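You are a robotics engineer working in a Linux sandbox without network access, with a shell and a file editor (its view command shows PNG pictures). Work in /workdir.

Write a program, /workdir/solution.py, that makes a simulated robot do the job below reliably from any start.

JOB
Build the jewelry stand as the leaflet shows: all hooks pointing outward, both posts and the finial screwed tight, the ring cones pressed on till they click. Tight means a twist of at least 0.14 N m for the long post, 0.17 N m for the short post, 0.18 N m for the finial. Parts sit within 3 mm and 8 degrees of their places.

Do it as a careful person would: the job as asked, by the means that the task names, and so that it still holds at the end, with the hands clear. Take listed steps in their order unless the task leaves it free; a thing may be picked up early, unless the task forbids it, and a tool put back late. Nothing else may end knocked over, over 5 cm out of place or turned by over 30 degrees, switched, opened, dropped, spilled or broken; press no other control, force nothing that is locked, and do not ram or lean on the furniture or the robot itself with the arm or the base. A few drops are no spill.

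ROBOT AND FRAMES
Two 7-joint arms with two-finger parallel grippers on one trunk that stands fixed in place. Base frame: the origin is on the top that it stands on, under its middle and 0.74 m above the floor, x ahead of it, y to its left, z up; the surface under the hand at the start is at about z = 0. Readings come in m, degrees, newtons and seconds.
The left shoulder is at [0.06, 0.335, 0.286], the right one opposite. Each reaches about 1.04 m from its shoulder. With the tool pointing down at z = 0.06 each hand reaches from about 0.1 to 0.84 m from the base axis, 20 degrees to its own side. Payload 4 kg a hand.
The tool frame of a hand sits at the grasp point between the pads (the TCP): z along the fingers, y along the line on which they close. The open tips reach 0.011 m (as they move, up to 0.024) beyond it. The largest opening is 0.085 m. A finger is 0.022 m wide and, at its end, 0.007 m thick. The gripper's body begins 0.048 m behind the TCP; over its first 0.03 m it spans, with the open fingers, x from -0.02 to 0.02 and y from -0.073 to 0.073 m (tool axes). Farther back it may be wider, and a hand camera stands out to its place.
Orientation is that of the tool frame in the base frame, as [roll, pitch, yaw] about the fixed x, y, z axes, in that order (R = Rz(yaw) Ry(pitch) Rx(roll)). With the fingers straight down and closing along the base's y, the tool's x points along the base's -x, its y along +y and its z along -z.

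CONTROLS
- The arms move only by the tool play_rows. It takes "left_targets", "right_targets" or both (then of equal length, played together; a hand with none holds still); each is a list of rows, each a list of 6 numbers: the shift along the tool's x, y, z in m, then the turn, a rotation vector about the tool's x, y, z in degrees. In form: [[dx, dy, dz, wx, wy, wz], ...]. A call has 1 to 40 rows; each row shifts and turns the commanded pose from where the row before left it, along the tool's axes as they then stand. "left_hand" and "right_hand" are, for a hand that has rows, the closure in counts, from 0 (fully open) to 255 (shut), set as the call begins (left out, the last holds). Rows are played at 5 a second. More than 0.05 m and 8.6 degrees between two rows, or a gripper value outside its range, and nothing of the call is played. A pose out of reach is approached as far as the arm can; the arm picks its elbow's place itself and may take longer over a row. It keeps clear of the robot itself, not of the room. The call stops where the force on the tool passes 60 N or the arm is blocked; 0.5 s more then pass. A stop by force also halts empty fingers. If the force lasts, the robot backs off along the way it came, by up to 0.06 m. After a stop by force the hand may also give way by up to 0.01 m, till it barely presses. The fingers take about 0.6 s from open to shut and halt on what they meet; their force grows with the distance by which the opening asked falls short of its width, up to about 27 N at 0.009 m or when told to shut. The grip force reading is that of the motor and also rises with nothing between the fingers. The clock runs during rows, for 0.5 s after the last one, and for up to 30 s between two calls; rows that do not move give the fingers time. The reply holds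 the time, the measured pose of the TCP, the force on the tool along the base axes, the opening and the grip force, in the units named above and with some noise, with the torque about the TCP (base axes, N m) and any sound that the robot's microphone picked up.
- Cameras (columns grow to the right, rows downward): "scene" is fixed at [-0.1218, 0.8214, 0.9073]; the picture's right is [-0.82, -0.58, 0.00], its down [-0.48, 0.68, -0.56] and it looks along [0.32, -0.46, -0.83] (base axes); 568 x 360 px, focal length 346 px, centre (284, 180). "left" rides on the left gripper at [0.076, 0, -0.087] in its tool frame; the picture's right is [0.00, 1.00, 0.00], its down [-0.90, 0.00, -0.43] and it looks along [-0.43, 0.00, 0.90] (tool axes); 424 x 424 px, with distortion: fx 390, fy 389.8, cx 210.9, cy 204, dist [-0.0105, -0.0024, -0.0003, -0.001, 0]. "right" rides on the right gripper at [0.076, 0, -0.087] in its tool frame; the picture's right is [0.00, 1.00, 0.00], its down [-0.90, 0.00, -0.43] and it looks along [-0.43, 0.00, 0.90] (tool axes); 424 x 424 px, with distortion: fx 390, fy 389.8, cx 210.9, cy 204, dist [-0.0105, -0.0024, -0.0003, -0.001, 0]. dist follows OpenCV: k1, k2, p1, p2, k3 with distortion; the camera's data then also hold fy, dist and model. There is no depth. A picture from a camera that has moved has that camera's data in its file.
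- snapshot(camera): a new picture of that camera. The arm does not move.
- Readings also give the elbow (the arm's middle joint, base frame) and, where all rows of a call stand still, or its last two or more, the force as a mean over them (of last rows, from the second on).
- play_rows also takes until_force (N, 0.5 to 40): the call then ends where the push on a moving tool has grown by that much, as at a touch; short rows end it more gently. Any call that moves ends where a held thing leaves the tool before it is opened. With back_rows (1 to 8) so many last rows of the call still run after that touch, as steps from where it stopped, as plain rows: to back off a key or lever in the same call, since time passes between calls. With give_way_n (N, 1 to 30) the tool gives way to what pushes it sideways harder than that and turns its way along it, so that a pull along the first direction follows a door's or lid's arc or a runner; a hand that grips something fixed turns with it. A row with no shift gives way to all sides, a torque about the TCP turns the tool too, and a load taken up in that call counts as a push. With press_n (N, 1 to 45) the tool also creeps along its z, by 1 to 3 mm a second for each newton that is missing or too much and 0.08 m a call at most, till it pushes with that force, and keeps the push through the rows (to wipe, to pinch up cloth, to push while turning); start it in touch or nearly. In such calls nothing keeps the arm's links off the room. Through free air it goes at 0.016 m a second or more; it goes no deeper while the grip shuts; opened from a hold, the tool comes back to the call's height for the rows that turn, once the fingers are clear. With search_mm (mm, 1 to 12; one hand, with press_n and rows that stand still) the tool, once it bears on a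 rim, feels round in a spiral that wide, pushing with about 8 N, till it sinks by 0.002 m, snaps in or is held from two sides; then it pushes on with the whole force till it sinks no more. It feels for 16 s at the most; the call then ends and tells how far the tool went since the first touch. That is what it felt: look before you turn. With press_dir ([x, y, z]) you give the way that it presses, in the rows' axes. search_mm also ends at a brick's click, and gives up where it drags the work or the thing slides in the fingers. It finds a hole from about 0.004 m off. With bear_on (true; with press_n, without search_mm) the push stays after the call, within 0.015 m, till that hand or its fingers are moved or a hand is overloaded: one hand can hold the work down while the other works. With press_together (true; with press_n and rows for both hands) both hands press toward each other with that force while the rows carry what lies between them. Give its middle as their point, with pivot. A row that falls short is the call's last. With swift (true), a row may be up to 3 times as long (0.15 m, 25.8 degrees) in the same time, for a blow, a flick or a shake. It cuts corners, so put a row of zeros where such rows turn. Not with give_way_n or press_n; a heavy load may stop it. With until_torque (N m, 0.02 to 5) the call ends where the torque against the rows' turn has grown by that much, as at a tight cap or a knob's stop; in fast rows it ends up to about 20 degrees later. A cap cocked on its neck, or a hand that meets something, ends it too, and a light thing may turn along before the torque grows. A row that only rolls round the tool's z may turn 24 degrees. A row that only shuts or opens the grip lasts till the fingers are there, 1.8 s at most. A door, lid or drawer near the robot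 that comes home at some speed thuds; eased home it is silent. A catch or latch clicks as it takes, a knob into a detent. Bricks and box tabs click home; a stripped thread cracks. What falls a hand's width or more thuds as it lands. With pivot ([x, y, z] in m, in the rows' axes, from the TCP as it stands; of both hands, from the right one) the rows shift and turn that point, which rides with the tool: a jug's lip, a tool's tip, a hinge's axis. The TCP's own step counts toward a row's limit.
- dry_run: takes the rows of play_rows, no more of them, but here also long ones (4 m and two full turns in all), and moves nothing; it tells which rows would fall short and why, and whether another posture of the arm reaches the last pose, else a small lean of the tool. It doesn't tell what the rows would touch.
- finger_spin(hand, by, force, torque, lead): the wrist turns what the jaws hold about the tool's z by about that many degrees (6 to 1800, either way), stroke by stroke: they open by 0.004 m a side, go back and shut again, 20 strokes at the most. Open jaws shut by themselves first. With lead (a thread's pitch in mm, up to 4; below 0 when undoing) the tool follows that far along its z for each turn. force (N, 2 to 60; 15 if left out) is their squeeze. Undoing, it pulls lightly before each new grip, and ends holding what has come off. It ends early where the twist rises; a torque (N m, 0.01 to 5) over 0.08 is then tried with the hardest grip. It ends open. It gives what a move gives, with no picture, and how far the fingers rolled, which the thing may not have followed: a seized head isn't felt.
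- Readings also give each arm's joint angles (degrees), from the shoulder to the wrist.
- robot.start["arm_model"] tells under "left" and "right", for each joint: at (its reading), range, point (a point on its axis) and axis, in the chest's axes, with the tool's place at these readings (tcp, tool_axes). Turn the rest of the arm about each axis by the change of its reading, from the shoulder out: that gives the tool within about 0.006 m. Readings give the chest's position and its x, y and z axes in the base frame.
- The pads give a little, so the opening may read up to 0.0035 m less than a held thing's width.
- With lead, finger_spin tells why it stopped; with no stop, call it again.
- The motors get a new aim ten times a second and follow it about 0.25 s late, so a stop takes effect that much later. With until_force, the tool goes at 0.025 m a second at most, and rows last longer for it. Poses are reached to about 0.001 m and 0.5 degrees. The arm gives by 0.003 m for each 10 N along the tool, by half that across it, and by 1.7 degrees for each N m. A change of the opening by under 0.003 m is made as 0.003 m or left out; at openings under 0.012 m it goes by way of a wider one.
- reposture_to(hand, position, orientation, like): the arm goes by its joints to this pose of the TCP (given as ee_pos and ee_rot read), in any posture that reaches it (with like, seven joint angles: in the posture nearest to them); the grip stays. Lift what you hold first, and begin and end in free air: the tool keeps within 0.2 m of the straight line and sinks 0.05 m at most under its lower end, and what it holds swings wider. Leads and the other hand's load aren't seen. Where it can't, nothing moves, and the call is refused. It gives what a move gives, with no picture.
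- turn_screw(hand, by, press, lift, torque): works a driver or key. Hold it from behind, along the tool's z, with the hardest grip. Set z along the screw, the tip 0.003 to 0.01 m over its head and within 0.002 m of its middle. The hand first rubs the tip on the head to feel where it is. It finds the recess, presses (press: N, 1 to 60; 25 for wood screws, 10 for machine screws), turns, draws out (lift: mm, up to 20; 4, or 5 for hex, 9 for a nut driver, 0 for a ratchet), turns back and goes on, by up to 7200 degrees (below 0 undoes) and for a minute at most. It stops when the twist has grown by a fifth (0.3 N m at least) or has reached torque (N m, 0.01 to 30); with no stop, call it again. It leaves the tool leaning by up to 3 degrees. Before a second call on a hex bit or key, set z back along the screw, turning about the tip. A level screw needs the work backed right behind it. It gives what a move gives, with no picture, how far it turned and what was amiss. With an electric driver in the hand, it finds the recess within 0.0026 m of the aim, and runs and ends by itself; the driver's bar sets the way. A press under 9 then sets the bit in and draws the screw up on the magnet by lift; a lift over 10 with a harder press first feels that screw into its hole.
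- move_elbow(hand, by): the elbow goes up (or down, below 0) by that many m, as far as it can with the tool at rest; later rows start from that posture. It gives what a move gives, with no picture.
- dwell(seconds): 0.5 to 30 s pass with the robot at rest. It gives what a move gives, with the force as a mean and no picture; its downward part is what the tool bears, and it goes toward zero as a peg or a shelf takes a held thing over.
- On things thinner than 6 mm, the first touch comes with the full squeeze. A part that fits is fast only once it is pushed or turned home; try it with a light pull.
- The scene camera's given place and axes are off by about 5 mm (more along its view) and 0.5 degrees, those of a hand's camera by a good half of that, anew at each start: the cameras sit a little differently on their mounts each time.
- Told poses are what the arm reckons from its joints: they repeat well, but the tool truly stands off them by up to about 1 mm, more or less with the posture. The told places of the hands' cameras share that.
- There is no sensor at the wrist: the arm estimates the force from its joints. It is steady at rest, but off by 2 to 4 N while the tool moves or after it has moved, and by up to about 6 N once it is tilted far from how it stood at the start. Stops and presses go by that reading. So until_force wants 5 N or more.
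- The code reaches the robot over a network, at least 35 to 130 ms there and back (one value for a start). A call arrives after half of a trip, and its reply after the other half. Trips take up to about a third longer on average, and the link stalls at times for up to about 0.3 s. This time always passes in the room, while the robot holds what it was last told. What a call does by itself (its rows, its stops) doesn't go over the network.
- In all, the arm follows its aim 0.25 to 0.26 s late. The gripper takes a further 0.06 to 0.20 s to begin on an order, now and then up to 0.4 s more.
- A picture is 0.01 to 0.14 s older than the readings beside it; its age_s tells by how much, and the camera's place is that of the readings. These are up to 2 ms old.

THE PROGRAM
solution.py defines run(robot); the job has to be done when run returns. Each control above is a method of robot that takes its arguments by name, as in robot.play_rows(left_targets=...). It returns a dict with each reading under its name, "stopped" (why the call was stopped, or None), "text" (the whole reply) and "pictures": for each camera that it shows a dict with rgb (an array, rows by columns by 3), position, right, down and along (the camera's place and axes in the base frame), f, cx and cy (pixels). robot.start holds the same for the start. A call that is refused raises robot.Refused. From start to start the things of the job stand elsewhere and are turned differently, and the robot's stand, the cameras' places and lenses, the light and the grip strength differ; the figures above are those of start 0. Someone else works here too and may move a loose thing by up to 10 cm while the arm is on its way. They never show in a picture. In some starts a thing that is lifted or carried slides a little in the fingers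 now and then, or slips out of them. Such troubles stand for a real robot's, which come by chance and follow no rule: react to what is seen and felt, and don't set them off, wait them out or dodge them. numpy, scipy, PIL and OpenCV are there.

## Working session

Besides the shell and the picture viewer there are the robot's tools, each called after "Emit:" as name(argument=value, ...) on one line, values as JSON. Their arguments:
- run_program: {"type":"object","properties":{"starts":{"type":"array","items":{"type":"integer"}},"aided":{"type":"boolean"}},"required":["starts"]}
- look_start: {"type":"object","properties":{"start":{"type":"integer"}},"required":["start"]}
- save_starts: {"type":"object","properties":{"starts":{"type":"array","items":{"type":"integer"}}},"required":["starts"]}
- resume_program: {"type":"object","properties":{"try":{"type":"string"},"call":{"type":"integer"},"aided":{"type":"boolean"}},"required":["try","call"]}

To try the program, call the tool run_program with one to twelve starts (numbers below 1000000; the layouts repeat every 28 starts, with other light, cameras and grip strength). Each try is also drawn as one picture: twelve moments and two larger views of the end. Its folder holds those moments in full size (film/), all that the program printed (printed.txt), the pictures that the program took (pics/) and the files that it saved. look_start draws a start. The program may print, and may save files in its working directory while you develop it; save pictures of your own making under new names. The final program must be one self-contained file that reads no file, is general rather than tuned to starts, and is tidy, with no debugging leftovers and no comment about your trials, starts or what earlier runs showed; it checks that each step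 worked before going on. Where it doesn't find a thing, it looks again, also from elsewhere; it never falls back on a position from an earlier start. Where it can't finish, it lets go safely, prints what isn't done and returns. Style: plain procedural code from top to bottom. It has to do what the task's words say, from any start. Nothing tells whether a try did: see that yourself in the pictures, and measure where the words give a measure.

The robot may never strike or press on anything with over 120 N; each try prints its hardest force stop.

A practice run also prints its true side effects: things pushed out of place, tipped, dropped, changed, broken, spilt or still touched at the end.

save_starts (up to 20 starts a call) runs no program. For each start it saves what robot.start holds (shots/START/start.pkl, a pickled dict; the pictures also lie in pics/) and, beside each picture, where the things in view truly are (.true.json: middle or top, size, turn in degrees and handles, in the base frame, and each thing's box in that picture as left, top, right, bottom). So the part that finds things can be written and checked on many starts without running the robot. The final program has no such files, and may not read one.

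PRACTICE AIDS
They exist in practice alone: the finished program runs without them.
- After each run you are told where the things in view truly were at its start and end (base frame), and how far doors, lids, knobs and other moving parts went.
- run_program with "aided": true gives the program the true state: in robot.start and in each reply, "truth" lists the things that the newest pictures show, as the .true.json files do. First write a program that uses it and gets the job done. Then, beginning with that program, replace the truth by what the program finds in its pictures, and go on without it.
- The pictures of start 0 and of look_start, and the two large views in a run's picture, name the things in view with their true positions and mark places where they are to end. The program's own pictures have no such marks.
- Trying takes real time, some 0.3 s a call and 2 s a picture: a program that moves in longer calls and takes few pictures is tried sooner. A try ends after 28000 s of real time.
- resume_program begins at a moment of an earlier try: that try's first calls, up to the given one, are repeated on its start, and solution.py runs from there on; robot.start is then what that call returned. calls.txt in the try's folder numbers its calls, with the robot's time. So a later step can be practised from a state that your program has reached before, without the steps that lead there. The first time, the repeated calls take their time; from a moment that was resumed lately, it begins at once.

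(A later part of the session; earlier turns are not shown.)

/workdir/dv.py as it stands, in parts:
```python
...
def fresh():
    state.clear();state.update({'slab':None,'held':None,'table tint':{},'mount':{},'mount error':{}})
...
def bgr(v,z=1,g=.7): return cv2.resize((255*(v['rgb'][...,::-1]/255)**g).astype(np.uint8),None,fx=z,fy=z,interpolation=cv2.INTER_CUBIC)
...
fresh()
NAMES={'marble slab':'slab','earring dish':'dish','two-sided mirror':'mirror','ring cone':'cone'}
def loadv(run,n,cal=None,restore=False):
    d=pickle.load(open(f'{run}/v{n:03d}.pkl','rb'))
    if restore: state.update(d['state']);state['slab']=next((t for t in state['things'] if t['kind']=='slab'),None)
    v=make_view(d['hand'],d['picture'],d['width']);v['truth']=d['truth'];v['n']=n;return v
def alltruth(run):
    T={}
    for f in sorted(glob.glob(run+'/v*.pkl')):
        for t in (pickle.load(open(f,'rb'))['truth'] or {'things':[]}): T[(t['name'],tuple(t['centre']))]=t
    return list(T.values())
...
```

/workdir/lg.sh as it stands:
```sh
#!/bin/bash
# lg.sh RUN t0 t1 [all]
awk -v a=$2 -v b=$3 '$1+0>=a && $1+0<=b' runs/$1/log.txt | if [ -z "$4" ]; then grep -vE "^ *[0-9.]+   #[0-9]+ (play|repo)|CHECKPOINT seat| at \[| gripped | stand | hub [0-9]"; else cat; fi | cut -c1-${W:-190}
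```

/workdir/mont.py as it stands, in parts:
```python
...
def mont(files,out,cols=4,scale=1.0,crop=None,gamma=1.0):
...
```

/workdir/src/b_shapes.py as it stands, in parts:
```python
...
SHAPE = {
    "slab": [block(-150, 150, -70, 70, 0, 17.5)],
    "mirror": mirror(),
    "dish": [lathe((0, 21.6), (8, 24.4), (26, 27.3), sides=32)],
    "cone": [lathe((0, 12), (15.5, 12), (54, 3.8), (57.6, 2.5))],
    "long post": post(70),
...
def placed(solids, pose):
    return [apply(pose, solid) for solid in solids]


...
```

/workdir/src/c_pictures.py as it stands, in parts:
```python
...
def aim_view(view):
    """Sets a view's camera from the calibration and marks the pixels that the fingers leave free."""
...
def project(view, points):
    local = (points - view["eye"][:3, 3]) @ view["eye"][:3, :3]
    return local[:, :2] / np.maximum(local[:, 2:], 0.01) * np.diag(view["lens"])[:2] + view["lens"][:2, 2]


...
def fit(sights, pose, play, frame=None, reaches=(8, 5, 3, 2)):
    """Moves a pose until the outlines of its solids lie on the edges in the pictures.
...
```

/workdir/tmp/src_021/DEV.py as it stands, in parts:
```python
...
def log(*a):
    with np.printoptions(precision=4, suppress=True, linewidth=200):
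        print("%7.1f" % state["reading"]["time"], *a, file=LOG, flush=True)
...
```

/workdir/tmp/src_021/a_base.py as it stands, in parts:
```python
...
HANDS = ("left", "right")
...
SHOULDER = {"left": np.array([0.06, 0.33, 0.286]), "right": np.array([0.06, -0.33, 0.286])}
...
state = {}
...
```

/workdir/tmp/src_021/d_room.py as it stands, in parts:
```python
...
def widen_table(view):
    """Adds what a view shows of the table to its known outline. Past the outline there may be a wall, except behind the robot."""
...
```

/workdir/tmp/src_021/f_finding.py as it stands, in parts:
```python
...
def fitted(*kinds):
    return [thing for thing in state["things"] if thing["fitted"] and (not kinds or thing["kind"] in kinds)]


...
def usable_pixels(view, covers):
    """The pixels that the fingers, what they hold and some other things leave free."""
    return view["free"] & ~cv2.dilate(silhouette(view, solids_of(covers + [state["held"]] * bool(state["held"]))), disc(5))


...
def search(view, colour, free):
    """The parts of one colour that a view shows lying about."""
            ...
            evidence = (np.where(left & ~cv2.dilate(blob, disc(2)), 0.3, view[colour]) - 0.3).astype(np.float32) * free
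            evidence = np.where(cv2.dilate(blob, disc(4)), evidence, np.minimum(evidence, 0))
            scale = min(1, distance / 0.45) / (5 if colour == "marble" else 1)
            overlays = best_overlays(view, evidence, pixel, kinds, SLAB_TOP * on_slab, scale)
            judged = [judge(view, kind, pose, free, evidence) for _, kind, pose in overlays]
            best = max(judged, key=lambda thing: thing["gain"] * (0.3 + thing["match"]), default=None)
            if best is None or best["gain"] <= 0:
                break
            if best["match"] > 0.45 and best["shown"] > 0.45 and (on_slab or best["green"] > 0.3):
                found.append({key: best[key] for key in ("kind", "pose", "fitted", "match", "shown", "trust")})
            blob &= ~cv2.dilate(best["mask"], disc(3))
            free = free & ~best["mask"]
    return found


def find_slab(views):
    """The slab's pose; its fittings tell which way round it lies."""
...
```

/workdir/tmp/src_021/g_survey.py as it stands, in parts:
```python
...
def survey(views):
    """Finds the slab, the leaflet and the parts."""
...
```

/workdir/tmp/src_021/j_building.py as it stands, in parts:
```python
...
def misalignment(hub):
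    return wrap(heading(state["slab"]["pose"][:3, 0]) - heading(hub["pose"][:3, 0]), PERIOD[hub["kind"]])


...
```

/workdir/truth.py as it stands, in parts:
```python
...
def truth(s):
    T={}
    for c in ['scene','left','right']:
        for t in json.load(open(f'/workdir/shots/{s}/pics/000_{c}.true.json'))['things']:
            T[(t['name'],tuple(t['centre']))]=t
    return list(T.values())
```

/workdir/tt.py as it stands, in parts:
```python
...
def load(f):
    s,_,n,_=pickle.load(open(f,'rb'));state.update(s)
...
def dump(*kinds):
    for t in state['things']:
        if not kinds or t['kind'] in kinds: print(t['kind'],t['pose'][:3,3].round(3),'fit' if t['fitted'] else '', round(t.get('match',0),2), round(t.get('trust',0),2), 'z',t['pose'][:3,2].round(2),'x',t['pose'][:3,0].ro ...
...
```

View /workdir/tmp/a.png

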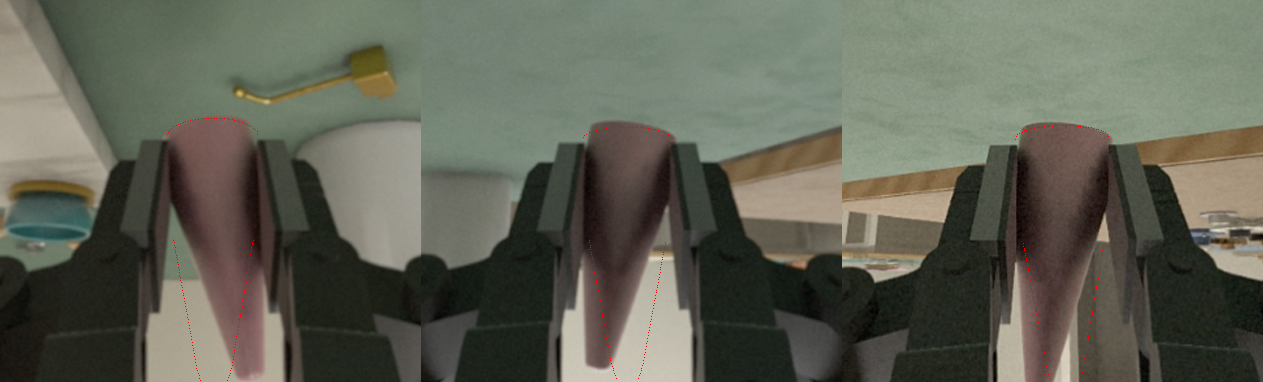

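```bash
cd /workdir && for d in runs/*; do n=$(ls $d/v*.pkl 2>/dev/null | wc -l); [ $n -gt 12 ] && echo -n "$(basename $d):$n:$(ls $d/c*.pkl 2>/dev/null | head -1 | xargs -r basename) "; done; echo; python - <<'EOF'
import pickle,glob
for r in sorted(glob.glob('/workdir/runs/*')):
    f=sorted(glob.glob(r+'/v*.pkl'))
    if len(f)>12:
        d=pickle.load(open(f[10],'rb'))
        if d.get('truth'): print(r[-12:],list(d.keys()),d['truth'][0] if r.endswith('25') else '')
EOF
```

```text
008_start0:16: 008_start1:18: 008_start11:18: 008_start15:15: 008_start18:18: 008_start2:19: 008_start22:19: 008_start25:19: 008_start4:16: 008_start5:19: 008_start8:17: 009_start0:30:c0036.pkl 010_start0:39:c0074.pkl 016_start0:37:c0035.pkl 016_start2:86:c0048.pkl 016_start4:82:c0040.pkl 021_start0:129:c0035.pkl 021_start2:84:c0045.pkl 021_start3:56:c0044.pkl 021_start4:115:c0040.pkl 
s/008_start0 ['hand', 'picture', 'width', 'truth', 'state'] 
s/008_start1 ['hand', 'picture', 'width', 'truth', 'state'] 
/008_start11 ['hand', 'picture', 'width', 'truth', 'state'] 
/008_start15 ['hand', 'picture', 'width', 'truth', 'state'] 
/008_start18 ['hand', 'picture', 'width', 'truth', 'state'] 
s/008_start2 ['hand', 'picture', 'width', 'truth', 'state'] 
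/008_start22 ['hand', 'picture', 'width', 'truth', 'state'] 
/008_start25 ['hand', 'picture', 'width', 'truth', 'state'] {'name': 'marble slab', 'centre': [0.279, -0.053, 0.016], 'size': [0.3, 0.14, 0.032], 'yaw': -91.0, 'tilt': 0, 'foot_top_z': [0.0, 0.032]}
s/008_start4 ['hand', 'picture', 'width', 'truth', 'state'] 
s/008_start5 ['hand', 'picture', 'width', 'truth', 'state'] 
s/008_start8 ['hand', 'picture', 'width', 'truth', 'state'] 
```

```bash
cd /workdir && cat > t23.py <<'EOF'
exec(open('tt.py').read())
src=open('src/f_finding.py').read()
exec(src.replace('best["match"] > 0.45','best["match"] > 0.3').replace('"shown", "trust")','"shown", "trust", "green")'))
R=[]
for run in sorted(glob.glob('runs/008*'))[int(sys.argv[1])::2]:
    fs=sorted(glob.glob(run+'/v*.pkl'));T=alltruth(run)
    loadv(run,len(fs),restore=True)
    if not state['slab']: continue
    state['held']=None
    state['table']=np.array([SHOULDER[h][:2] for h in HANDS]);V=[loadv(run,n) for n in range(1,len(fs)+1)]
    for v in V: widen_table(v)
    for v in V:
        if v['width']<.08: continue
        free=usable_pixels(v,[state['slab']])
        for th in search(v,'metal',free):
            k=th['kind'];P=np.vstack(placed(SHAPE[k],th['pose']));c=(P.min(0)+P.max(0))/2
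            d,t=min([(np.linalg.norm(np.array(t['centre'][:2])-c[:2]),i) for i,t in enumerate(T)]);t=T[t]
            ok=2 if d<.012 and NAMES.get(t['name'],t['name'])==k else 1 if d<.03 and 'holder' not in t['name'] else 0
            p,m,s=fit([(v,'shiny',SHAPE[k],free)],th['pose'],(3,3,.2,.2,.2,5),reaches=(4,3,2))
            R.append((run[-7:],v['n'],k,ok,th['match'],m,th['shown'],np.linalg.norm(v['eye'][:3,3]-c),d,th['green'],t['centre'][2]))
pickle.dump(R,open(f'tmp/R{sys.argv[1]}.pkl','wb'))
EOF
(python t23.py 0 & python t23.py 1; wait); python - <<'EOF'
import pickle,numpy as np
R=pickle.load(open('/workdir/tmp/R0.pkl','rb'))+pickle.load(open('/workdir/tmp/R1.pkl','rb'))
for k in sorted({r[2] for r in R}):
  for ok in (2,1,0):
    a=np.array([r[4:6] for r in R if r[2]==k and r[3]==ok])
    if len(a): print(k,ok,len(a),'colour',np.percentile(a[:,0],[0,10,50,90,100]).round(2),'sharp',np.percentile(a[:,1],[0,10,50,90,100]).round(2))
for r in R:
    if r[3]<2 and (r[4]>.45 or r[5]>.55): print(*[round(x,2) if isinstance(x,float) else x for x in r])
EOF
```

```text
(no output)
```

```bash
cd /workdir && python - <<'EOF'
exec(open('tt.py').read())
for run in sorted(glob.glob('runs/008*')):
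    fs=sorted(glob.glob(run+'/v*.pkl'));d=pickle.load(open(fs[-1],'rb'));print(run,list(d['state'].keys()),len(d['state'].get('things',[])),os.listdir(run)[:0],[f for f in os.listdir(run) if not f.startswith('v0')])
    break
EOF
cat t9.py | head -30
```

```text
runs/008_start0 ['table tint', 'mount', 'mount error', 'things', 'held'] 0 [] ['end.pkl', 'log.txt', 'calls.txt', 'solution.py', 'start.pkl', 'survey.pkl', 'printed.txt', 'film.png']
exec(open('t4.py').read().split("if __name__")[0])
for s in sys.argv[1:]:
    setup(s);print('start',s,state['slab']['pose'][:3,3],heading(state['slab']['pose'][:3,0]))
    for kind in ['mirror','dish','cone','long post','six-way hub','long hook','short post','four-way hub','short hook','finial']:
        G=goals_for(kind);todo=sorted(loose(kind),key=lambda t:-t['trust'])[:COUNT[kind]]
        holds=[(h,g) for h in HANDS for g in GRASPS[kind]]
        if 'hook' in kind or kind in('cone','finial','short post'):
          for t in todo:
            pts={h:obstacles(h,t) for h in HANDS}
            P=[(h[0],i) for h in HANDS for i,g in enumerate(GRASPS[kind]) if any(access(h,g,p,pts[h]) for p in alike(kind,t['pose']))]
            print('  pick',kind,middle_of(t).round(3),'z-axis',t['pose'][:3,2].round(1),'y up %.0f'%t['pose'][2,1],' '.join(f'{a}{b}' for a,b in P))
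          # places with all others fitted
          for t,g in zip(todo,G): t['pose']=g;t['fitted']=True
          for t in todo:
            pts={h:obstacles(h,t) for h in HANDS}
            P=[(h[0],i) for h in HANDS for i,g in enumerate(GRASPS[kind]) if g['fits'] and any(access(h,g,p,pts[h]) for p in alike(kind,t['pose']))]
            print('  place',kind,round(heading(t['pose'][:3,0])),' '.join(f'{a}{b}' for a,b in P))
        for t,g in zip(todo,G): t['pose']=g;t['fitted']=True
```

```bash
cd /workdir && sed -n 1,14p t4.py | cut -c1-200; python - <<'EOF'
import pickle
d=pickle.load(open('/workdir/runs/008_start1/survey.pkl','rb'));print(type(d),len(d),[type(x) for x in d], list(d[0].keys()) if not isinstance(d,dict) else list(d.keys()))
EOF
```

```text
exec(open('dv.py').read())
def setup(s):
    run=f'runs/008_start{s}';fresh();state.update(pickle.load(open(run+'/end.pkl','rb')))
    if os.path.exists(f'tmp/w{s}.pkl'): state.update(pickle.load(open(f'tmp/w{s}.pkl','rb')))
    else:
        state['slab']=None
        V=[loadv(run,n) for n in [n for n in pickle.load(open(run+'/survey.pkl','rb')) if n] or range(1,10)]
        state['slab']={'kind':'slab','pose':find_slab(V),'fitted':True};state['things']=[state['slab']];map_leaflet(V)
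        for v in V: aim_view(v);update_things(v)
        pickle.dump(state,open(f'tmp/w{s}.pkl','wb'))
    for h in HANDS:
        state['reading'][h+'_joint angles']=np.array([np.sign(SHOULDER[h][1])*(90 if s!='13' or h=='left' else 130),-15,0,105,0,90,0])*JOINT_SIGN[h]
    state['parked']=set(HANDS);state['least room']=0.001
def goals_for(kind):Traceback (most recent call last):
  File "<stdin>", line 2, in <module>
AttributeError: 'NoneType' object has no attribute 'keys'
```

```bash
cd /workdir && python - <<'EOF'
s=open('t23.py').read()
s=s.replace("""    loadv(run,len(fs),restore=True)
    if not state['slab']: continue
    state['held']=None
    state['table']=np.array([SHOULDER[h][:2] for h in HANDS]);V=[loadv(run,n) for n in range(1,len(fs)+1)]
    for v in V: widen_table(v)
""","""    fresh();state.update(pickle.load(open(run+'/end.pkl','rb')));state['held']=None;state['slab']=None
    V=[loadv(run,n) for n in range(1,len(fs)+1)]
    state['slab']={'kind':'slab','pose':find_slab(V),'fitted':True}
    for v in V: aim_view(v)
""")
open('t23.py','w').write(s)
EOF
(python t23.py 0 & python t23.py 1; wait); cat > t24.py <<'EOF'
import pickle,numpy as np
R=pickle.load(open('/workdir/tmp/R0.pkl','rb'))+pickle.load(open('/workdir/tmp/R1.pkl','rb'))
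for k in sorted({r[2] for r in R}):
  for ok in (2,1,0):
    a=np.array([r[4:6] for r in R if r[2]==k and r[3]==ok])
    if len(a): print(k,ok,len(a),'colour',np.percentile(a[:,0],[0,10,50,90,100]).round(2),'sharp',np.percentile(a[:,1],[0,10,50,90,100]).round(2))
for r in R:
    if r[3]<2 and (r[4]+r[5]>1.1): print(*[round(x,2) if isinstance(x,float) else x for x in r])
EOF
python t24.py
```

```text
finial 2 3 colour [0.93 0.93 0.93 0.97 0.98] sharp [0.8  0.81 0.82 0.93 0.95]
finial 1 4 colour [0.35 0.4  0.58 0.65 0.65] sharp [0.26 0.28 0.42 0.56 0.58]
finial 0 30 colour [0.32 0.78 0.91 0.97 1.  ] sharp [0.49 0.63 0.79 0.88 0.9 ]
four-way hub 2 32 colour [0.79 0.85 0.9  0.94 0.97] sharp [0.74 0.77 0.84 0.91 0.96]
long hook 2 189 colour [0.47 0.87 0.93 0.97 1.  ] sharp [0.31 0.72 0.86 0.92 1.  ]
long hook 1 3 colour [0.31 0.38 0.68 0.87 0.92] sharp [0.35 0.42 0.7  0.75 0.77]
long hook 0 1 colour [0.48 0.48 0.48 0.48 0.48] sharp [0.3 0.3 0.3 0.3 0.3]
long post 2 11 colour [0.85 0.94 1.   1.   1.  ] sharp [0.76 0.82 0.94 0.97 1.  ]
long post 1 1 colour [0.34 0.34 0.34 0.34 0.34] sharp [0.22 0.22 0.22 0.22 0.22]
long post 0 12 colour [0.91 0.94 0.98 1.   1.  ] sharp [0.78 0.86 0.92 0.96 0.98]
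mirror 2 27 colour [0.38 0.47 0.74 0.99 1.  ] sharp [0.42 0.66 0.77 0.91 0.93]
short hook 2 160 colour [0.5  0.68 0.9  0.98 1.  ] sharp [0.41 0.72 0.86 0.93 0.98]
short hook 1 10 colour [0.33 0.36 0.49 0.69 0.76] sharp [0.11 0.14 0.36 0.61 0.66]
short hook 0 3 colour [0.38 0.39 0.41 0.67 0.73] sharp [0.   0.09 0.44 0.46 0.46]
short post 2 12 colour [0.86 0.91 0.96 0.97 1.  ] sharp [0.6  0.66 0.86 0.93 0.96]
short post 1 5 colour [0.31 0.38 0.61 0.87 0.98] sharp [0.46 0.47 0.57 0.69 0.76]
short post 0 32 colour [0.58 0.78 0.96 1.   1.  ] sharp [0.54 0.61 0.82 0.91 0.93]
six-way hub 2 33 colour [0.68 0.84 0.91 0.93 0.95] sharp [0.71 0.78 0.84 0.88 0.91]
_start0 2 finial 0 0.91 0.77 1.0 0.58 0.09 0.92 0.01
_start0 6 finial 0 0.95 0.86 1.0 0.58 0.09 0.93 0.01
start11 1 finial 0 0.89 0.77 1.0 0.58 0.13 0.92 0.01
start11 1 short post 0 0.74 0.7 0.57 0.58 0.08 0.92 0.04
start11 2 short post 0 0.95 0.86 0.64 0.51 0.08 0.92 0.04
start11 3 long post 0 0.94 0.96 1.0 0.57 0.06 0.92 0.01
start11 3 finial 0 0.91 0.7 1.0 0.57 0.12 0.91 0.01
start11 3 short post 0 1.0 0.81 1.0 0.56 0.08 0.9 0.04
start11 4 short hook 1 0.76 0.58 0.53 0.62 0.02 0.93 0.01
start11 13 long post 0 0.98 0.9 1.0 0.58 0.06 0.88 0.01
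start15 2 finial 0 1.0 0.9 1.0 0.58 0.1 0.96 0.01
start15 2 short post 0 0.97 0.82 1.0 0.56 0.13 0.92 0.01
start15 2 long post 0 1.0 0.93 1.0 0.52 0.12 0.96 0.01
start15 3 short post 0 1.0 0.88 0.66 0.54 0.13 0.93 0.01
start15 6 finial 0 0.96 0.87 1.0 0.62 0.1 0.93 0.01
_start2 1 short post 0 0.99 0.79 1.0 0.58 0.13 0.93 0.01
_start2 4 finial 0 0.9 0.76 1.0 0.66 0.1 0.85 0.01
_start2 4 short post 0 0.96 0.89 1.0 0.59 0.12 0.94 0.01
_start2 9 short post 0 0.99 0.83 1.0 0.58 0.13 0.94 0.01
_start2 10 finial 0 0.9 0.71 1.0 0.57 0.1 0.86 0.01
_start2 11 finial 0 0.94 0.82 1.0 0.52 0.1 0.9 0.01
_start2 15 finial 0 0.92 0.8 1.0 0.55 0.1 0.88 0.01
_start2 16 short post 0 0.58 0.54 0.46 0.63 0.09 0.91 0.01
start25 1 short post 0 0.95 0.91 1.0 0.55 0.1 0.89 0.01
start25 2 short post 0 0.95 0.85 1.0 0.52 0.1 0.92 0.01
start25 3 long hook 1 0.92 0.77 1.0 0.74 0.01 0.88 0.01
start25 3 long post 0 1.0 0.96 1.0 0.55 0.11 0.97 0.01
start25 3 short post 0 1.0 0.78 0.53 0.61 0.1 0.94 0.01
start25 4 short post 0 0.95 0.82 0.45 0.6 0.1 0.92 0.01
start25 5 short post 0 0.91 0.83 1.0 0.56 0.1 0.91 0.01
start25 6 finial 0 0.88 0.81 1.0 0.53 0.18 0.91 0.02
start25 6 short post 0 1.0 0.7 0.73 0.57 0.1 0.91 0.01
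start25 7 finial 1 0.62 0.58 0.47 0.74 0.02 0.94 0.01
start25 7 finial 0 0.91 0.87 1.0 0.55 0.18 0.91 0.02
start25 14 long post 0 0.98 0.92 1.0 0.59 0.11 0.93 0.01
_start5 1 finial 0 0.92 0.9 1.0 0.62 0.08 0.94 0.01
_start5 1 long post 0 1.0 0.98 1.0 0.55 0.07 0.95 0.01
_start5 1 short post 0 0.96 0.92 1.0 0.58 0.09 0.9 0.01
_start5 2 short post 0 0.95 0.72 1.0 0.57 0.09 0.91 0.01
_start5 4 short post 1 0.61 0.59 0.56 0.71 0.01 0.87 0.01
_start5 4 finial 0 0.97 0.88 1.0 0.61 0.08 0.96 0.01
_start5 4 long post 0 1.0 0.85 1.0 0.54 0.07 0.95 0.01
_start5 13 finial 0 0.95 0.88 1.0 0.61 0.08 0.92 0.01
_start1 1 short post 0 0.96 0.87 0.74 0.59 0.11 0.9 0.04
_start1 2 short post 0 0.96 0.89 0.74 0.6 0.11 0.91 0.04
_start1 3 finial 0 0.9 0.78 1.0 0.5 0.07 0.92 0.01
_start1 5 short post 0 0.96 0.8 1.0 0.62 0.11 0.93 0.04
_start1 7 finial 0 0.87 0.78 1.0 0.59 0.07 0.9 0.01
_start1 8 short post 0 0.99 0.93 1.0 0.57 0.11 0.94 0.04
_start1 9 short post 0 0.96 0.91 0.61 0.66 0.11 0.91 0.04
_start1 13 short post 0 0.98 0.93 0.72 0.59 0.11 0.91 0.04
start13 1 finial 0 0.97 0.89 1.0 0.64 0.09 0.95 0.01
start13 1 short post 0 0.97 0.85 1.0 0.57 0.09 0.92 0.01
start13 3 short post 0 0.98 0.75 0.89 0.61 0.09 0.88 0.01
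start13 3 long post 0 1.0 0.92 1.0 0.51 0.09 0.94 0.01
start13 4 finial 0 1.0 0.67 0.51 0.68 0.09 0.98 0.01
start13 5 finial 0 0.88 0.68 1.0 0.62 0.09 0.92 0.01
start13 6 finial 0 0.82 0.87 1.0 0.63 0.09 0.94 0.01
start13 6 short post 0 0.96 0.86 1.0 0.6 0.1 0.91 0.01
start13 6 short post 1 0.7 0.46 0.59 0.63 0.03 0.8 0.04
start13 6 long post 0 0.98 0.91 0.98 0.59 0.09 0.87 0.01
start13 9 finial 0 0.81 0.63 0.76 0.67 0.09 0.91 0.01
start13 12 finial 0 0.78 0.63 0.76 0.67 0.09 0.9 0.01
start18 10 long post 0 0.97 0.89 1.0 0.52 0.11 0.94 0.01
start18 11 short post 0 0.95 0.61 1.0 0.52 0.12 0.9 0.01
start18 11 finial 0 0.93 0.87 1.0 0.54 0.1 0.93 0.01
start18 12 finial 1 0.65 0.52 0.48 0.61 0.02 0.93 0.01
start18 14 finial 0 0.63 0.49 1.0 0.59 0.1 0.64 0.01
start18 15 finial 0 0.86 0.82 0.76 0.58 0.1 0.87 0.01
start22 8 short post 1 0.98 0.76 1.0 0.62 0.0 0.69 0.05
start22 12 short hook 0 0.73 0.46 0.5 0.66 0.25 0.69 0.01
_start4 1 short post 0 0.87 0.62 0.97 0.6 0.1 0.87 0.01
_start4 2 long post 0 0.94 0.78 1.0 0.51 0.07 0.93 0.01
_start4 3 finial 0 0.73 0.78 1.0 0.52 0.08 0.89 0.01
_start4 4 short post 0 0.95 0.6 1.0 0.56 0.1 0.9 0.01
_start4 5 short post 0 0.77 0.7 0.57 0.56 0.07 0.96 0.01
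_start4 7 short post 0 0.95 0.55 1.0 0.5 0.1 0.89 0.01
_start4 8 long post 0 0.91 0.91 0.9 0.58 0.07 0.83 0.01
_start8 2 finial 0 0.97 0.79 1.0 0.62 0.11 0.94 0.05
_start8 8 short hook 1 0.68 0.66 1.0 0.54 0.01 0.87 0.01
_start8 8 short hook 1 0.68 0.61 1.0 0.51 0.01 0.85 0.01
_start8 10 short post 0 0.72 0.68 0.51 0.67 0.04 0.86 0.04
_start8 14 finial 0 0.98 0.8 1.0 0.57 0.11 0.92 0.05
```

```bash
cd /workdir && cat > t25.py <<'EOF'
exec(open('tt.py').read())
ims=[]
for s in range(28):
    T=truth(s)+(alltruth(f'runs/008_start{s}') if os.path.exists(f'runs/008_start{s}') else [])
    seen=set()
    for t in T:
        z=t['centre'][2];k=t['name'];key=(k,round(t['centre'][0],2),round(t['centre'][1],2))
        if key in seen: continue
        seen.add(key)
        odd=('hook' in k and 'holder' not in k and (z>.0075 or z<.0045 or abs(t['tilt']-90)>6)) or (k=='ring cone' and z>.01) or ('hub' in k and (z>.014 or t['tilt']>3)) or (k=='earring dish' and t['tilt']>3)
        if odd:
            print(s,k,t['centre'],t['tilt'],t.get('foot_top_z'),end='; ')
            if s in (1,22,4,8) and len(ims)<8:
                run=f'runs/008_start{s}';fresh();state.update(pickle.load(open(run+'/end.pkl','rb')));best=None
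                for n in range(1,len(glob.glob(run+'/v*'))+1):
                    v=loadv(run,n);p=project(v,np.array([t['centre']]))[0];d=np.linalg.norm(v['eye'][:3,3]-t['centre'])
                    if (abs(p-[212,170])<[160,120]).all() and (not best or d<best[0]): best=d,v,p.astype(int)
                if best:
                    d,v,p=best;im=bgr(v,3)[3*p[1]-150:3*p[1]+150,3*p[0]-150:3*p[0]+150].copy();cv2.putText(im,f'{s} {v["n"]}',(3,14),0,.5,(0,255,255));ims.append(im)
mont(ims,'tmp/a.png',cols=4)
EOF
python t25.py
```

```text
1 long hook [0.311, -0.018, 0.02] 6 [-0.001, 0.041]; 2 short hook [0.232, 0.136, 0.008] 32 [-0.02, 0.036]; 3 long hook [0.361, -0.238, 0.009] 20 [-0.019, 0.038]; 5 long hook [0.494, -0.351, 0.009] 20 [-0.019, 0.038]; 8 long hook [0.247, -0.473, 0.009] 20 [-0.019, 0.038]; 9 long hook [0.341, -0.601, 0.009] 20 [-0.019, 0.038]; 13 long hook [0.037, 0.157, 0.009] 20 [-0.019, 0.038]; 14 long hook [0.237, -0.511, 0.009] 20 [-0.019, 0.038]; 18 long hook [0.235, -0.733, 0.009] 20 [-0.019, 0.038]; 18 short hook [0.23, 0.122, 0.008] 32 [-0.02, 0.036]; 20 short hook [0.224, 0.21, 0.008] 32 [-0.02, 0.036]; 22 long hook [0.283, -0.131, 0.014] 90 [0.0, 0.028]; 
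```

View /workdir/tmp/a.png

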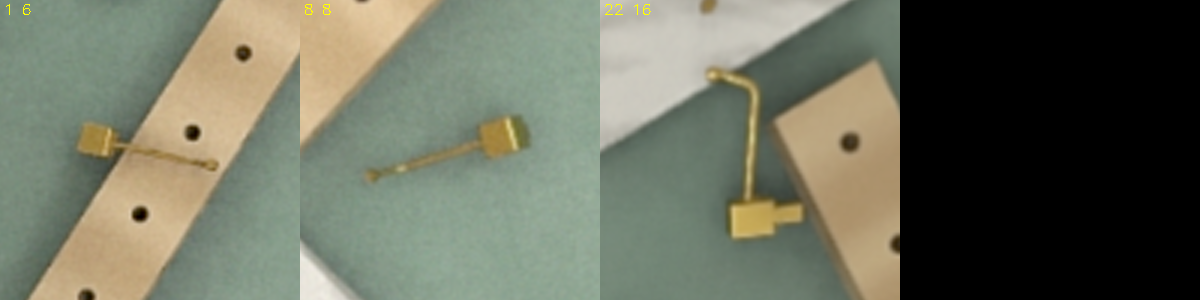

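```bash
cd /workdir && for s in 0 4; do echo == $s; awk '/TURN|TWIST|PLAN short post|PLAN finial|PLAN four/{print; k=0} / hub [0-9]/&&!/sits|grip|spot/{if($NF>1||$NF<-1)print}' runs/021_start$s/log.txt | awk '$1>1000' | cut -c1-90; done; cat > t26.py <<'EOF'
exec(open('tt.py').read())
for run in ('021_start0','021_start4'):
    o=[]
    for f in sorted(glob.glob(f'runs/{run}/c*.pkl')):
        load(f);a=[round(misalignment(h),1) for h in fitted('six-way hub','four-way hub')]
        if a and (not o or o[-1][1]!=a): o.append((round(state['reading']['time']),a))
    print(str([(t,[float(x) for x in a]) for t,a in o if t>1000]))
import re
for run in sorted(glob.glob('runs/021*')):
    Z=[];cur=None
    for l in open(run+'/log.txt'):
        if ' gripped ' in l and 'TROUBLE' not in l: cur=[]
        m=re.search(r'repost .  \[(.*?), (.*?), (.*?)\]',l)
        if m and cur is not None: cur.append(float(m[3]))
        if 'picture' in l and cur: Z.append('%d/%d'%(100*max(cur),100*cur[-1]));cur=None
    print(*Z)
EOF
python t26.py; ./lg.sh 021_start0 862 877 all | cut -c1-120
```

```text
== 0
 1027.2 hub 0.783 0.3301 [ 0.     -0.0003  0.    ] -1.1896
 1072.0 PLAN short post [('l', [19], 0, 24, [0.49, 0.41]), ('l', [19], 0, 5, [0.44, -0.16]
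 1105.4 PLAN short post [('l', [11], 0, 2, [0.44, -0.16]), ('l', [11], 0, 3, [0.29, 0.25])
 1141.3 PLAN short post [('l', [10], 0, 1, [0.52, 0.04]), ('l', [10], 0, 3, [0.29, 0.25])]
 1166.1 PLAN short post [('l', [11], 0, 1, [0.52, 0.04]), ('l', [11], 0, 3, [0.29, 0.25])]
 1242.1 PLAN short post [('l', [11], 0, 0, [0.5, 0.08]), ('l', [11], 0, 3, [0.29, 0.25])]
 1268.2 PLAN short post [('l', [11], 0, 0, [0.46, 0.32]), ('l', [11], 0, 3, [0.29, 0.25])]
 1426.5 TWIST 0.27
 1431.7 CHECKPOINT four-way hub 571
 1431.7 PLAN four-way hub [('l', [6], 0, 2, [0.47, 0.63]), ('l', [6], 0, 7, [0.29, 0.25])]
 1443.3 CHECKPOINT four-way hub 577
 1469.0 hub 0.8961 0.6312 [-0.0017  0.0013  0.0001] 1.1901
 1686.2 PLAN finial [('l', [14], 0, 22, [0.46, 0.04]), ('l', [14], 0, 1, [0.14, 0.14]), ('
 1723.9 PLAN finial [('r', [10], 0, 80, [0.14, 0.14]), ('r', [10], 0, 83, [0.29, 0.25])]
 1961.0 TWIST 0.27
 1964.1 hub 0.7927 0.2092 [ 0.0007  0.0001 -0.    ] -4.6005
== 4
 1079.1 hub 0.6317 0.375 [ 0.0003 -0.      0.    ] 1.4487
 1079.1 PLAN short post [('r', [16], 0, 59, [0.13, 0.58]), ('r', [16], 0, 1, [0.44, -0.14]
 1111.1 PLAN short post [('r', [11], 0, 1, [0.44, -0.14]), ('r', [11], 0, 0, [0.29, 0.25])
 1141.8 PLAN short post [('r', [11], 0, 0, [0.54, -0.04]), ('r', [11], 0, 0, [0.29, 0.25])
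 1296.6 TWIST 0.27
 1299.7 CHECKPOINT four-way hub 492
 1299.7 PLAN four-way hub [('l', [5], 0, 171, [0.45, 0.39]), ('l', [5], 0, 6, [0.29, 0.25]
 1315.5 CHECKPOINT four-way hub 499
 1414.7 hub 0.5222 0.0677 [ 0.0005 -0.002  -0.0001] -1.0669
 1459.5 hub 0.7739 0.0756 [-0.0004 -0.0006  0.    ] -1.8763
 1499.4 PLAN finial [('l', [19], 0, 123, [0.07, 0.16]), ('l', [19], 0, 4, [0.54, -0.04]), 
 1533.0 PLAN finial [('l', [10], 0, 2, [0.54, -0.04]), ('l', [10], 0, 48, [0.29, 0.25])]
 1786.7 TWIST 0.25
[(1027, [1.4]), (1130, [1.3]), (1179, [1.4]), (1213, [1.3]), (1257, [1.7]), (1281, [2.2]), (1432, [2.5]), (1469, [2.5, -1.2]), (1490, [2.5, -1.0]), (1501, [2.5, -0.9]), (1588, [2.5, -0.6]), (1599, [2.5, -0.0]), (1653, [2.5, -0.5]), (1664, [2.5, 0.0]), (1967, [2.5, 4.6])]
[(1069, [3.2]), (1079, [1.9]), (1300, [1.8]), (1338, [0.0, 1.7]), (1552, [0.0, 1.6]), (1792, [0.0, 1.4])]
15/15 10/10 20/8 10/10 16/8 10/10 20/8 29/8 10/10 14/14 26/18 18/18 18/18 9/9 18/18 18/18 8/8 18/18 9/9 29/26 42/10 50/9 13/9 27/19 42/10 8/8 21/9 21/21 21/21 21/21 21/21 21/21 25/25 25/25 29/9 21/9 25/25 20/8 33/25 16/8 34/26
15/15 10/10 49/8 10/10 8/8 20/8 13/10 20/8 50/8 20/8 20/8 21/10 14/14 18/18 18/18 29/18 42/8 25/18 8/8 19/19 13/9 27/19
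15/15 18/10 20/8 12/8 10/10 8/8 20/8 13/10 12/8 20/8 10/10 14/14 18/18 19/19
15/15 10/10 26/26 16/8 10/10 39/8 13/10 8/8 12/8 10/10 14/14 18/18 18/18 26/18 18/18 19/19 18/18 18/18 26/26 9/9 18/18 26/26 25/19 25/9 21/21 21/21 29/25 33/25 26/25 29/25 12/8 26/26
  863.9   #363 play_r l {'hand': 183} [0.3856, -0.1664, 0.0638] F [0.7, -0.2, -1.3] w 0.0241  
  866.1   #364 play_r l {'uforce': 10} [0.3853, -0.166, 0.0334] F [0.6, -1.2, -0.1] w 0.0241  
  867.3   #365 play_r l {'hand': 255} [0.3855, -0.166, 0.0337] F [0.9, -1.4, -0.5] w 0.014  
  867.3 gripped 0.014 0.014 [ 0.0002 -0.0002 -0.    ]
  869.2   #366 play_r l  [0.3852, -0.1664, 0.0938] F [1.4, -0.8, -2.1] w 0.014  
  869.2 CHECKPOINT long hook 366
  871.7   #367 repost l  [0.3248, -0.0954, 0.2957] F [1.8, -1.3, -1.7] w 0.014 1.0 
  876.1   #369 play_r l {'hand': 0} [0.3448, -0.1098, 0.2788] F [1.4, -1.4, -0.8] w 0.085  
  876.1   #369 DROP reposture_to ['left_ee_pos: [0.3448, -0.1098, 0.2788]', 'left_gripper_width: 0.085', 'right_ee_pos: 
  876.1 TROUBLE the long hook slipped out of the fingers
  876.1 CHECKPOINT long hook 369
```

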